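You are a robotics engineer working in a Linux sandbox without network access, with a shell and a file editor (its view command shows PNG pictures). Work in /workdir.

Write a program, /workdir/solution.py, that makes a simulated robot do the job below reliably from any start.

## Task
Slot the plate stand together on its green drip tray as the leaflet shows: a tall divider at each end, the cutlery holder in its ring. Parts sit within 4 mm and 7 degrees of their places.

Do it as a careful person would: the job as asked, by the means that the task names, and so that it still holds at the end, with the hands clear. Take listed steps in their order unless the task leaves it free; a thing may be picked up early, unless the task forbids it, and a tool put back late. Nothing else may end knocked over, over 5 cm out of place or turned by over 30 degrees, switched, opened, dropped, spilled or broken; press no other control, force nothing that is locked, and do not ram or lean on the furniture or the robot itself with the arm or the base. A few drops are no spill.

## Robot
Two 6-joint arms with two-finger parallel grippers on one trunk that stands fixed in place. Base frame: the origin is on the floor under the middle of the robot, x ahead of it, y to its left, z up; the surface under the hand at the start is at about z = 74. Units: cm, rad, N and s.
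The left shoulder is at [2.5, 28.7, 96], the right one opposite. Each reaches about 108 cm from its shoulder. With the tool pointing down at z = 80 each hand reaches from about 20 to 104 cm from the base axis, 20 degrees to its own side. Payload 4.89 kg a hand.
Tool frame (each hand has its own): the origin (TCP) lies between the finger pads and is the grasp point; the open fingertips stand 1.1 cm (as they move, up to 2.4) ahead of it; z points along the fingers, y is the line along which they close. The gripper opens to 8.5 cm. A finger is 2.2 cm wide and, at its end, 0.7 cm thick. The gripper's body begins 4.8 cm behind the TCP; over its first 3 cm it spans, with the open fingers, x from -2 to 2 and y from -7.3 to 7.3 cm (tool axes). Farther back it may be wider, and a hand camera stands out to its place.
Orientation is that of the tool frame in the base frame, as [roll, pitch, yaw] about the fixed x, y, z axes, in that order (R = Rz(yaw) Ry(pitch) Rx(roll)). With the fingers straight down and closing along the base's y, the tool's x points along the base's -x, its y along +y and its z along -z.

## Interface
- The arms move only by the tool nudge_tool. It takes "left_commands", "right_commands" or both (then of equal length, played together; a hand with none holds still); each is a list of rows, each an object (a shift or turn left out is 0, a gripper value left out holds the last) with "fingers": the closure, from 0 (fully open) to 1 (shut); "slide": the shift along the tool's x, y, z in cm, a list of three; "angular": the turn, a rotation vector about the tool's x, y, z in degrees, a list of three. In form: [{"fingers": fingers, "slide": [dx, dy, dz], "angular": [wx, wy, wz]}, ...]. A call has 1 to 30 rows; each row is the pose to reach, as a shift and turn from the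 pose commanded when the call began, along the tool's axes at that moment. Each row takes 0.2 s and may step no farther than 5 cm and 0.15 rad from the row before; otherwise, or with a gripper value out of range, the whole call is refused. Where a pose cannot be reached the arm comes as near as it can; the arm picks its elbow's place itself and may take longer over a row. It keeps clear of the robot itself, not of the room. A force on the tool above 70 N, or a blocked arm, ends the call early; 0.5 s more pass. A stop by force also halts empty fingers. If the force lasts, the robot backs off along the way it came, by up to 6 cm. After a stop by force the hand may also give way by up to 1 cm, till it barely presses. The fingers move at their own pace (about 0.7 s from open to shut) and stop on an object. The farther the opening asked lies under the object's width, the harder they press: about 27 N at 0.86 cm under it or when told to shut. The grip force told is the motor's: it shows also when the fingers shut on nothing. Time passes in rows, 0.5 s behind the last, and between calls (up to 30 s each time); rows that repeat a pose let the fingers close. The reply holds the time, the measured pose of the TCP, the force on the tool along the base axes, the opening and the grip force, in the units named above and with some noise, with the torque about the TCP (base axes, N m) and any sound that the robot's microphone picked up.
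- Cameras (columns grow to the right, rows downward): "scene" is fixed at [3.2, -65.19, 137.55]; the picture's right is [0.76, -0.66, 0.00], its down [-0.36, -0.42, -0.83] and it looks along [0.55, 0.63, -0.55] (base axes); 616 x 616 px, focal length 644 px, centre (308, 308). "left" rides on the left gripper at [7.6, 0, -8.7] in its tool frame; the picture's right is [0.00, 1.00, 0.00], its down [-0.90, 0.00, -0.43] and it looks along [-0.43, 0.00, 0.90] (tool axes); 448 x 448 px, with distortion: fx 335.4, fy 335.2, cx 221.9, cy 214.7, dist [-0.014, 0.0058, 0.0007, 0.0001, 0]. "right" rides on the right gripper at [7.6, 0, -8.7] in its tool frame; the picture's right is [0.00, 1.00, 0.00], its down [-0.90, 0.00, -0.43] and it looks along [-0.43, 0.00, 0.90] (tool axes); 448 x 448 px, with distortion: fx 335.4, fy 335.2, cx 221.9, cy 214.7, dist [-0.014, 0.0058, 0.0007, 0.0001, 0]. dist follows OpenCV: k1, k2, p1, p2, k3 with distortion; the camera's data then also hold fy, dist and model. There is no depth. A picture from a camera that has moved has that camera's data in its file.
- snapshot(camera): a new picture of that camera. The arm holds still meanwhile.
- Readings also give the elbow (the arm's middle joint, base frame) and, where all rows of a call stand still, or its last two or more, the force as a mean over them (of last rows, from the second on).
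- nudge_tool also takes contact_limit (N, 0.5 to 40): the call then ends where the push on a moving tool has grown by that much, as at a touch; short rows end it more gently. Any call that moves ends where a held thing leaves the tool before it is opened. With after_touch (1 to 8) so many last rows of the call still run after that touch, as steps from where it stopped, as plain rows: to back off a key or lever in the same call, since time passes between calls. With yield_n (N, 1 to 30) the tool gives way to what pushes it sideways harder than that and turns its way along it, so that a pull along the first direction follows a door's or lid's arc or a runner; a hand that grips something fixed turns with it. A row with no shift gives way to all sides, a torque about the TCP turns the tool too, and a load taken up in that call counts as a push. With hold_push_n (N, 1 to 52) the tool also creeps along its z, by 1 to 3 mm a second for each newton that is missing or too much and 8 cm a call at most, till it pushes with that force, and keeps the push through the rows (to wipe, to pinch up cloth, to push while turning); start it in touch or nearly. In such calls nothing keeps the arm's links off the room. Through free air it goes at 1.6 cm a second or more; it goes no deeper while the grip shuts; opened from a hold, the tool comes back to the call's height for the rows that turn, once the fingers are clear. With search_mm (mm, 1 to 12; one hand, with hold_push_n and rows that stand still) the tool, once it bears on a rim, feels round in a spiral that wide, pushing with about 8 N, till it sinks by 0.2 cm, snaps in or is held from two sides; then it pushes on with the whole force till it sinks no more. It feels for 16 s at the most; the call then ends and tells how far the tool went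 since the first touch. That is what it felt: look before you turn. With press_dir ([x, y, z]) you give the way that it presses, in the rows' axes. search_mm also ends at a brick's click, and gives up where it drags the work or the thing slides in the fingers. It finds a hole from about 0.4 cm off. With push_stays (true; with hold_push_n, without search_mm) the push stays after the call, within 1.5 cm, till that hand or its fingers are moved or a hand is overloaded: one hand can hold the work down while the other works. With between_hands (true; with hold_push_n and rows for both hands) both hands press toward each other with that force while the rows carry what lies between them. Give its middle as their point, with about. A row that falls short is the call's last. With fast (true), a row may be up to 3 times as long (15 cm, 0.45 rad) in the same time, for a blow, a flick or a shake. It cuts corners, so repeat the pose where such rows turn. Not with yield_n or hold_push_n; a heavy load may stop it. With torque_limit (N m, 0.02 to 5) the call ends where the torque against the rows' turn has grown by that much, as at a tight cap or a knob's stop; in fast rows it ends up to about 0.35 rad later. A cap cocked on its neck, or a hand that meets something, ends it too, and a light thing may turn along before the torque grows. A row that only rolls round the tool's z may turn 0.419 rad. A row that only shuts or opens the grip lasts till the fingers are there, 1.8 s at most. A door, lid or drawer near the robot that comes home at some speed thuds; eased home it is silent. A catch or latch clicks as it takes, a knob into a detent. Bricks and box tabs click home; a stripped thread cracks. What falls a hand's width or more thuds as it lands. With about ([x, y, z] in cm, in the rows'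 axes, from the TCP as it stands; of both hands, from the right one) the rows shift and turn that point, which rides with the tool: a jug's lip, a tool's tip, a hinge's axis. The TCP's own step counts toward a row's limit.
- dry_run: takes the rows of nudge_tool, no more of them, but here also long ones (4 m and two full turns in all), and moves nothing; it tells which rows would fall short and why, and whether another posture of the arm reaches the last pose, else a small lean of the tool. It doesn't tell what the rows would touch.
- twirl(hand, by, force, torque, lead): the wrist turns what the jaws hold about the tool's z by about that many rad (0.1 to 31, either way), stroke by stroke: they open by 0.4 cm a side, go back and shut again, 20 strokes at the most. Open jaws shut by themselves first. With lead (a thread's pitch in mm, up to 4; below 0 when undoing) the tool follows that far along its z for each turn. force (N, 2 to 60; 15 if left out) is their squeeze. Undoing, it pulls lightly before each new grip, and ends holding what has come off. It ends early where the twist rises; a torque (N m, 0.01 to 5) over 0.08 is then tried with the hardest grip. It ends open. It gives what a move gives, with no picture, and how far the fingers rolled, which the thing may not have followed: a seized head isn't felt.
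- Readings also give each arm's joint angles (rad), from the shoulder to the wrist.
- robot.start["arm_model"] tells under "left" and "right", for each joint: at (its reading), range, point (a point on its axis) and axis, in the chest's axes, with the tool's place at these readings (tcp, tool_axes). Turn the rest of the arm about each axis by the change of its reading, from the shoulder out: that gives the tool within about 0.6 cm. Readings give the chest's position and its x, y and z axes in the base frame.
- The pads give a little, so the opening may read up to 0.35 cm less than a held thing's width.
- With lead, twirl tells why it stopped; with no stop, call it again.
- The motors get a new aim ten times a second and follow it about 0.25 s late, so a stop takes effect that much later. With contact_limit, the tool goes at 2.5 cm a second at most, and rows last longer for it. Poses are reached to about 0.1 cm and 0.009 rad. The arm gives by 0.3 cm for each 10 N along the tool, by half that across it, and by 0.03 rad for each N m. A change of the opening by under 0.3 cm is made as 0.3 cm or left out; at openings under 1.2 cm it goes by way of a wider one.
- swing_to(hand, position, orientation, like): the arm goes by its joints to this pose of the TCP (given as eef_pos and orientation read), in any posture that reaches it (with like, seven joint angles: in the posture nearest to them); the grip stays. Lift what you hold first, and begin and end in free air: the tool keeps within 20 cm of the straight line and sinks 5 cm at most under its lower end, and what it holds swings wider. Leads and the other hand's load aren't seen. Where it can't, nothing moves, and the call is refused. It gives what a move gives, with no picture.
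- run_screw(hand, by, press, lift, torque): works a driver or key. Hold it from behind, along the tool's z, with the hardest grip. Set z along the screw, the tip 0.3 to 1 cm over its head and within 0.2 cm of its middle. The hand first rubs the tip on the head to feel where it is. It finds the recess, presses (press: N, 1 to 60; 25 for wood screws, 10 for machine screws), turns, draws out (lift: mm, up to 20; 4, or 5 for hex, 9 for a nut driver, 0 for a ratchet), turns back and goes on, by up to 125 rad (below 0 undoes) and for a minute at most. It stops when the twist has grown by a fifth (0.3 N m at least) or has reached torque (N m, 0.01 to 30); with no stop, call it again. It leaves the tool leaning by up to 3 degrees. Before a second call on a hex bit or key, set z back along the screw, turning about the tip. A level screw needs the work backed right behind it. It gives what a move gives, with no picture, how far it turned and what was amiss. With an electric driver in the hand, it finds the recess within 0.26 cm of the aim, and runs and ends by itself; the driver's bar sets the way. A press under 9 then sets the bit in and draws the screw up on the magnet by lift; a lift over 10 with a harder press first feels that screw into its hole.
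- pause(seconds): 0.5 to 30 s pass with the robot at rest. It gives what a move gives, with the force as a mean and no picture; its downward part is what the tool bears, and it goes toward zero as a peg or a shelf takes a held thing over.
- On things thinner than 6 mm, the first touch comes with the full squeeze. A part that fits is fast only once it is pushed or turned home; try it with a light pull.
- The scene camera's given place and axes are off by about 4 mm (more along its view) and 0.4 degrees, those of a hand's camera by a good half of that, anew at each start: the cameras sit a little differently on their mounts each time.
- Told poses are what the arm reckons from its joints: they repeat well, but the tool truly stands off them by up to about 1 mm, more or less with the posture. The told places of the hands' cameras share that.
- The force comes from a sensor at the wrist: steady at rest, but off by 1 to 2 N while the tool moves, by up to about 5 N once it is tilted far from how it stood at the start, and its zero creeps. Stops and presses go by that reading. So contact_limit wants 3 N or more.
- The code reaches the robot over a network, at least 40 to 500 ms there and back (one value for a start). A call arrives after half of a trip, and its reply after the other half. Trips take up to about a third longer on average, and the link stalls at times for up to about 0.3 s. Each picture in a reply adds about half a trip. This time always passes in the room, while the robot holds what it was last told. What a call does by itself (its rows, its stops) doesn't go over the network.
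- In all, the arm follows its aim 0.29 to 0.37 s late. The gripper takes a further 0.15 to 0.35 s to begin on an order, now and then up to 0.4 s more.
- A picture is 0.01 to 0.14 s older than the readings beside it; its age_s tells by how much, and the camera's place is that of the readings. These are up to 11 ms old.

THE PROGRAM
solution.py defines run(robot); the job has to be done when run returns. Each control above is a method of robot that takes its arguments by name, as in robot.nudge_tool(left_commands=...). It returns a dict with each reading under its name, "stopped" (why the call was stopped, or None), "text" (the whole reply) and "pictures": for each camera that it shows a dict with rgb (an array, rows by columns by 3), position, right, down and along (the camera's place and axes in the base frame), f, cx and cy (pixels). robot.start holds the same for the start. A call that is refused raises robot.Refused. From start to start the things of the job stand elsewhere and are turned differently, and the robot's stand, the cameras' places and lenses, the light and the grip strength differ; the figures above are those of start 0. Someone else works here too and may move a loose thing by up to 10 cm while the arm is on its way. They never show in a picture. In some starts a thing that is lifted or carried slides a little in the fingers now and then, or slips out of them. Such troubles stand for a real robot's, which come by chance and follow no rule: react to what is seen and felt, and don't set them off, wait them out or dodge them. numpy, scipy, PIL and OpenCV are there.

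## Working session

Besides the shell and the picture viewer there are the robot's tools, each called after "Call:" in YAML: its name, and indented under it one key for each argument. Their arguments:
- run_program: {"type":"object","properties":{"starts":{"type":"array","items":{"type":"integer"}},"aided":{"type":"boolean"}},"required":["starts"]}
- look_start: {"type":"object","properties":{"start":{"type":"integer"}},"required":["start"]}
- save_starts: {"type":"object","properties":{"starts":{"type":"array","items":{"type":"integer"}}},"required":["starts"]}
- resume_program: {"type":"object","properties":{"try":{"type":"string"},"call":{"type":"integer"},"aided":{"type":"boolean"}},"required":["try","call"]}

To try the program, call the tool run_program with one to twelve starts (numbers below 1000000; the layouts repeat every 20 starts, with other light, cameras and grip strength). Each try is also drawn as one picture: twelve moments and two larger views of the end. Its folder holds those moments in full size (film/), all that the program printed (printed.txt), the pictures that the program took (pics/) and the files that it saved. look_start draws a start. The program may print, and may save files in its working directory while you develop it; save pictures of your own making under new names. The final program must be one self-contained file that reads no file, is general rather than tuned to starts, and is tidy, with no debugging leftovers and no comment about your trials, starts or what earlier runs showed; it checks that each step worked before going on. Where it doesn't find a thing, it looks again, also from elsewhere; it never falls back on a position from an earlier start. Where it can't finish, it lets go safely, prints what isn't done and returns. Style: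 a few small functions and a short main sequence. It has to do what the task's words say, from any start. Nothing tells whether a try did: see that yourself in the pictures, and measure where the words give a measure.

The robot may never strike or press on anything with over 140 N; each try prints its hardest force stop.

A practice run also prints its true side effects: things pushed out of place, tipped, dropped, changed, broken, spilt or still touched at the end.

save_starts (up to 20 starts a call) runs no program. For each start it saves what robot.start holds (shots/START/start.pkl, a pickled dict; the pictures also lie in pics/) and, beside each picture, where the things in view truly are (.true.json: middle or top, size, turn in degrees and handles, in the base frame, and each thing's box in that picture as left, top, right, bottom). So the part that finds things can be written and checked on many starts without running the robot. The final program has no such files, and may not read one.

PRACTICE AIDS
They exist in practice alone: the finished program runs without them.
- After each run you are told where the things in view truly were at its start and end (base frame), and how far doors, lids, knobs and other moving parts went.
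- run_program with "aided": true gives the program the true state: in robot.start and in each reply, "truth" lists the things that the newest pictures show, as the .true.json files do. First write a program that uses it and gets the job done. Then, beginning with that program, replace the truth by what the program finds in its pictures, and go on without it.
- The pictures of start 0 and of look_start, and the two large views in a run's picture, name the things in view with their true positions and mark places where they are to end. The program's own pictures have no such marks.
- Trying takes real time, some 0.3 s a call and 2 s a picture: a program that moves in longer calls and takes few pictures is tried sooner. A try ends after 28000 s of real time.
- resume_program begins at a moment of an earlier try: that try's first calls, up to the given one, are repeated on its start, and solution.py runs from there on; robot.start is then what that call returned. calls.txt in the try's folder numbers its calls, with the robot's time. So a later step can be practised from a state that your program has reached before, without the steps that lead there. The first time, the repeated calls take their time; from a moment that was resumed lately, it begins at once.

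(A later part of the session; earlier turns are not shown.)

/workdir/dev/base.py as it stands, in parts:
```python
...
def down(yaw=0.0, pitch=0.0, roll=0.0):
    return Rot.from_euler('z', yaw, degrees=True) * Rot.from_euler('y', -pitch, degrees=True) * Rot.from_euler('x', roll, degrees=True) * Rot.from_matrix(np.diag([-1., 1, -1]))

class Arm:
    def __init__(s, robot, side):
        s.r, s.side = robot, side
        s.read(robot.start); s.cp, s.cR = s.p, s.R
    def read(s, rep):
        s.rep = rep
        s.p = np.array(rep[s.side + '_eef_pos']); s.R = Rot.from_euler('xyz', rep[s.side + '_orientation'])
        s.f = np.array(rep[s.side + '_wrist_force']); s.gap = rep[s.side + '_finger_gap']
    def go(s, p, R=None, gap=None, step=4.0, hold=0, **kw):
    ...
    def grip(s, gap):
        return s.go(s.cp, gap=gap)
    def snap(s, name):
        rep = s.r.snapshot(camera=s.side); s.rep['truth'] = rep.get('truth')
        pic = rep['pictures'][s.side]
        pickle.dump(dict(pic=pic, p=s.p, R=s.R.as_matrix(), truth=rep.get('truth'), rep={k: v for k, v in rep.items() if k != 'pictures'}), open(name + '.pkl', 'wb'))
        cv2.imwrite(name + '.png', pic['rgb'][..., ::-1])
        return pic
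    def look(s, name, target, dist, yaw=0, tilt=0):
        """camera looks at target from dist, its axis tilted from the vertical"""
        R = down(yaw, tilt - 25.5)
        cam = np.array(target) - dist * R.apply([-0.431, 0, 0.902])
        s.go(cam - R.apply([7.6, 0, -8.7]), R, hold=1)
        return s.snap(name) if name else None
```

View /workdir/runs/006_start0/film.png

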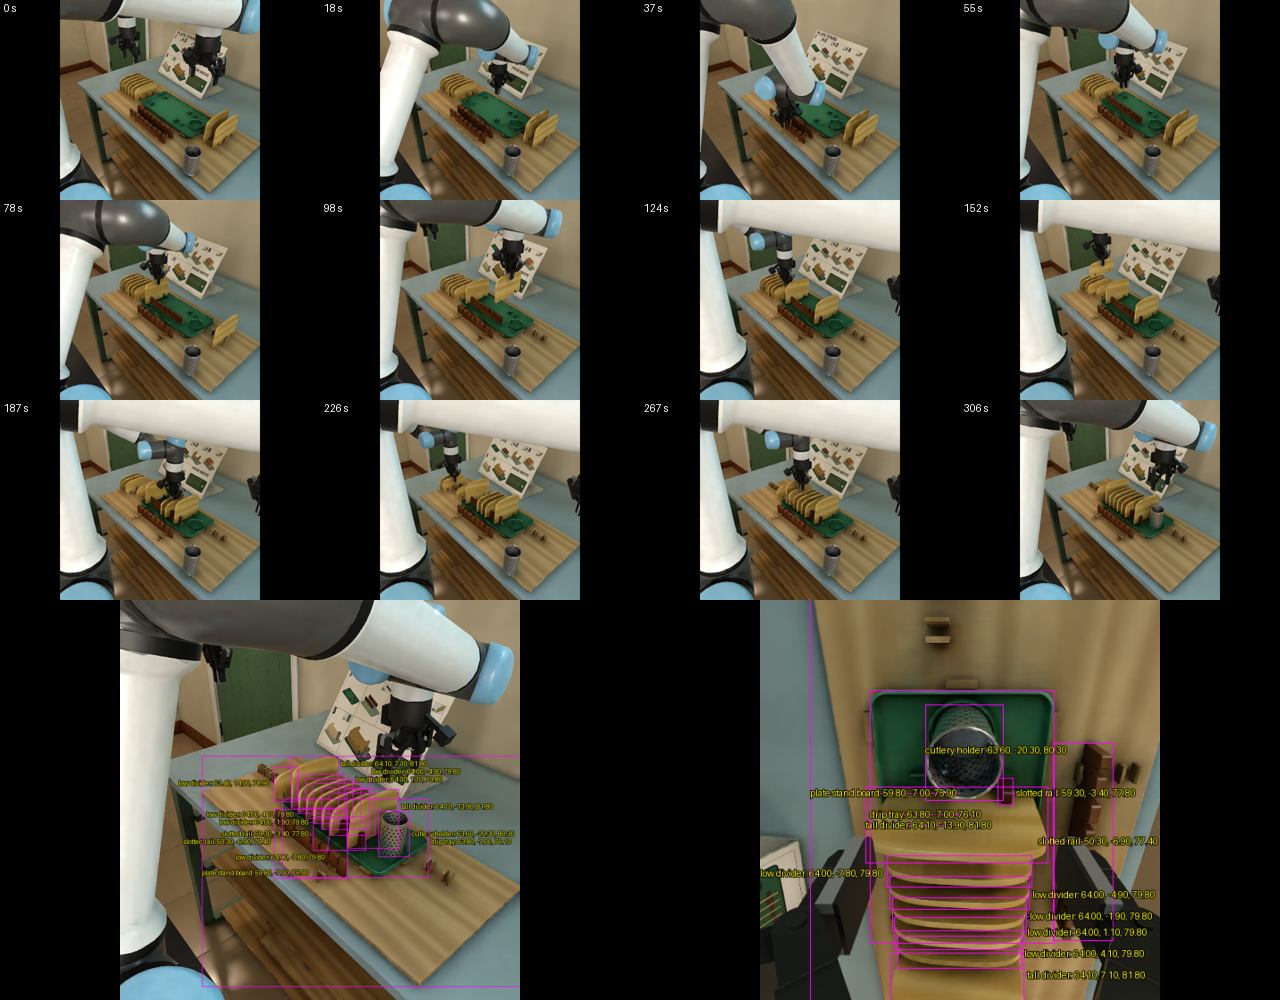

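```bash
cd /workdir; sed -e "s/; the commanded pose now lies.*got t/ t/" -e 's/\["stopped in row.*//' -e "s/'size'.*'yaw'/yaw/" runs/006_start0/printed.txt | cut -c1-260 | sed -n 129,145p; cat dev/base.py | sed -e "s/^        print(s.side, 'go'.*/        if rep['stopped'] or s.verbose: print(s.side, 'go', np.round(p, 2), 'at', s.p, 'f', s.f, 'gap', s.gap, rep[s.side + '_gripper_force'], (rep['stopped'] or '')[:70], 't', rep['t'], [l for l in rep['text'].split('\\\\n') if not l.startswith(('left', 'right', 'chest', 't:', 'stopped'))])/" -e "s/^class Arm:/class Arm:\n    verbose = False/" > dev/base2.py; cat dev/base2.py > solution.py; cat >> solution.py <<'EOF'
def show(arm, name, near, tag):
    ts = [t for t in arm.rep['truth'] if t['name'] == name]
    if ts:
        t = min(ts, key=lambda t: np.linalg.norm(np.array(t['centre']) - near))
        print('   ', tag, name, t['centre'], 'rel', np.round(np.array(t['centre']) - arm.p, 1), 'yaw', t['yaw'], 'tilt', t['tilt'], t['foot_top_z'], 'gap', arm.gap, 't', arm.rep['t'])
        return t

def run(robot):
    L, R = Arm(robot, 'left'), Arm(robot, 'right')
    T = robot.start['truth']
    tray = np.array([t for t in T if t['name'] == 'drip tray'][0]['centre']); tray[2] = 75.2
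    L.go([55, tray[1] + 42, 105], down())
    def job(A, name, src, dst, top, depth, yaw, tag, opening=2.2, lift=13):
        Rt = down(yaw)
        zt = top + 2.4 - depth
        print('==', tag)
        src = np.array(src) + [0, 0, top / 2]
        for k in range(4):
            A.go([src[0], src[1], max(75.2 + zt + 5, 92)], Rt, gap=opening)
            if not any(t['name'] == name for t in A.rep['truth']): A.snap(tag)
            t = show(A, name, src, 'pre')
            if np.linalg.norm(np.array(t['centre']) - src) > 0.3: print('   MOVED')
            src = np.array(t['centre'])
            if t['tilt'] > 8:
                A.snap(tag + 'lost'); return
            A.go([src[0], src[1], max(75.2 + zt + 5, 92)], Rt)
            A.go([src[0], src[1], 75.2 + zt], step=3)
            A.grip(0)
            show(A, name, src, 'grip')
            if A.go([src[0], src[1], 75.2 + zt + lift])['stopped']:
                show(A, name, src, 'SLIP-lift'); continue
            show(A, name, A.p, 'lifted')
            if A.go([dst[0], dst[1], 75.2 + zt + lift])['stopped']:
                A.snap(tag + 'slip'); show(A, name, A.p, 'SLIP-carry'); return
            show(A, name, A.p, 'carried')
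            if A.go([dst[0], dst[1], 75.2 + zt + 6], hold=1)['stopped']:
                A.snap(tag + 'slip'); show(A, name, A.p, 'SLIP-lower'); return
            t = show(A, name, A.p, 'lowered')
            A.go([dst[0] - (t['centre'][0] - A.cp[0]), dst[1] - (t['centre'][1] - A.cp[1]), A.cp[2]])
            A.go([A.cp[0], A.cp[1], 75.2 + zt - 0.3], contact_limit=6, step=0.5)
            show(A, name, A.p, 'in')
            A.grip(1.6 if opening < 5 else 7.5)
            A.go([dst[0], dst[1], 75.2 + zt + lift])
            show(A, name, np.r_[dst[:2], 78], 'end')
            return
    for i, (dx, ex) in enumerate([(-13.5, 4.5), (-18, -4.5)]):
        job(R, 'slotted rail', tray + [dx, 0, 0], tray + [ex, 3.6, 0], 4.4, 3.0, 90, 'rail%d' % i, 2.6, 7)
    for i, (dy, ey) in enumerate([(-22.5, 14.1), (-27, -6.9)]):
        job(R, 'tall divider', tray + [2, dy, 0], tray + [0, ey, 0], 11.5, 3.0, 0, 'tall%d' % i, 2.6, 7)
    R.go([55, tray[1] - 42, 105], down())
    L.go([55, tray[1] + 21, 105], down())
    for i in range(6):
        end = i in (0, 5)
        job(L, 'low divider', tray + [-2, 21 + 3 * i, 0], tray + [0, -3.9 + 3 * i, 0], 7.5, 1.5 if end else 3.0, 0, 'low%d' % i, 1.7, 14)
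    L.go([55, tray[1] + 42, 105], down())
    R.look('cup', tray + [-15, -27, 5], 35, 0, 10)
    cup = show(R, 'cutlery holder', R.p, 'cup')
    job(R, 'cutlery holder', cup['centre'] - np.array([0, 0, 4.75]), tray + [0, -13.3, 0], 9.5, 3.0, 90, 'cup', 8.5, 6)
EOF
```

```text
   TRUTH {'name': 'low divider', 'centre': [64.0, 1.0, 79.8], yaw: -90.0, 'tilt': 4, 'foot_top_z': [75.6, 84.1]}
left go [61.8 29.  91.6] err [0.07 0.08 0.04] ang [ 0.03 -0.   -0.32] f [ 0.5 -0.3  0.1] m [0.03, 0.09, 0.0] gap 1.61 0.1 None t 248.2 []
left go [61.8 29.  83.6] err [ 0.07  0.03 -0.01] ang [ 0.09 -0.   -0.32] f [-0.4  0.8  0.3] m [-0.14, -0.05, 0.0] gap 1.61 0.0 None t 252.4 []
left go [61.8 29.  83.6] err [ 0.07  0.03 -0.01] ang [ 0.09 -0.   -0.32] f [-0.7  0.2  0.8] m [-0.05, -0.07, 0.0] gap 0.81 26.7 None t 254.1 []
left go [61.8 29.  96.6] err [0.04 0.04 0.04] ang [ 0.09 -0.   -0.32] f [-0.1  0.  -1. ] m [-0.01, -0.03, -0.02] gap 0.81 26.8 None t 256.4 []
   TRUTH {'name': 'low divider', 'centre': [61.8, 29.0, 92.0], yaw: -90.0, 'tilt': 0, 'foot_top_z': [88.3, 95.8]}
left go [63.8  4.1 96.6] err [-0.06 -0.03  0.05] ang [ 0.09 -0.   -0.32] f [0.  0.7 0. ] m [-0.12, 0.01, 0.0] gap 0.81 26.9 None t 259.0 []
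left go [63.8  4.1 89.6] err [-0.02 -0.01  0.02] ang [ 0.09 -0.   -0.32] f [0.5 0.5 0.4] m [-0.09, 0.08, 0.01] gap 0.81 26.7 None t 260.6 []
   TRUTH {'name': 'low divider', 'centre': [63.7, 4.1, 85.0], yaw: -90.0, 'tilt': 0, 'foot_top_z': [81.3, 88.7]}
left go [63.8  4.1 83.3] err [ 0.06 -0.02  2.54] ang [ 0.21 -0.   -0.32] f [-0.8  0.   1.1] m [0.01, -0.12, 0.01] gap 0.81 26.8 stopped in row 16 (left hand): the force on the tool changed by as much as was asked t 265.4 
left go [63.86  4.08 85.84] err [0.   0.   0.01] ang [-0.11  0.    0.  ] f [-0.7  0.   0.4] m [0.0, -0.16, 0.0] gap 0.81 26.4 None t 267.1 []
   TRUTH {'name': 'low divider', 'centre': [63.8, 4.1, 81.2], yaw: -90.0, 'tilt': 0, 'foot_top_z': [77.4, 84.9]}
left go [63.86  4.08 85.84] err [-0.04  0.03  0.03] ang [0. 0. 0.] f [-0.3  0.1  1.1] m [0.0, -0.02, 0.01] gap 1.61 0.2 None t 269.2 []
left go [63.8  4.1 96.6] err [-0.1   0.07 -0.08] ang [-0.12 -0.11 -0.  ] f [ 0.6  0.7 -0.2] m [-0.12, 0.08, -0.03] gap 1.61 0.1 None t 270.8 []
   TRUTH {'name': 'low divider', 'centre': [64.0, 4.1, 79.8], yaw: -90.0, 'tilt': 4, 'foot_top_z': [75.6, 84.1]}
left go [ 55.  35. 105.] err [-0.24  0.1  -0.17] ang [-0.32 -0.29  0.09] f [-0.3  0.4 -0.4] m [-0.07, -0.05, 0.0] gap 1.61 0.1 None t 274.4 []
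right go [ 48.57 -34.    99.32] err [-0.25  0.    0.02] ang [-0.2   0.2   0.08] f [ 0.4 -0.3 -0.3] m [0.05, 0.06, 0.0] gap 1.61 0.0 None t 276.6 []
```

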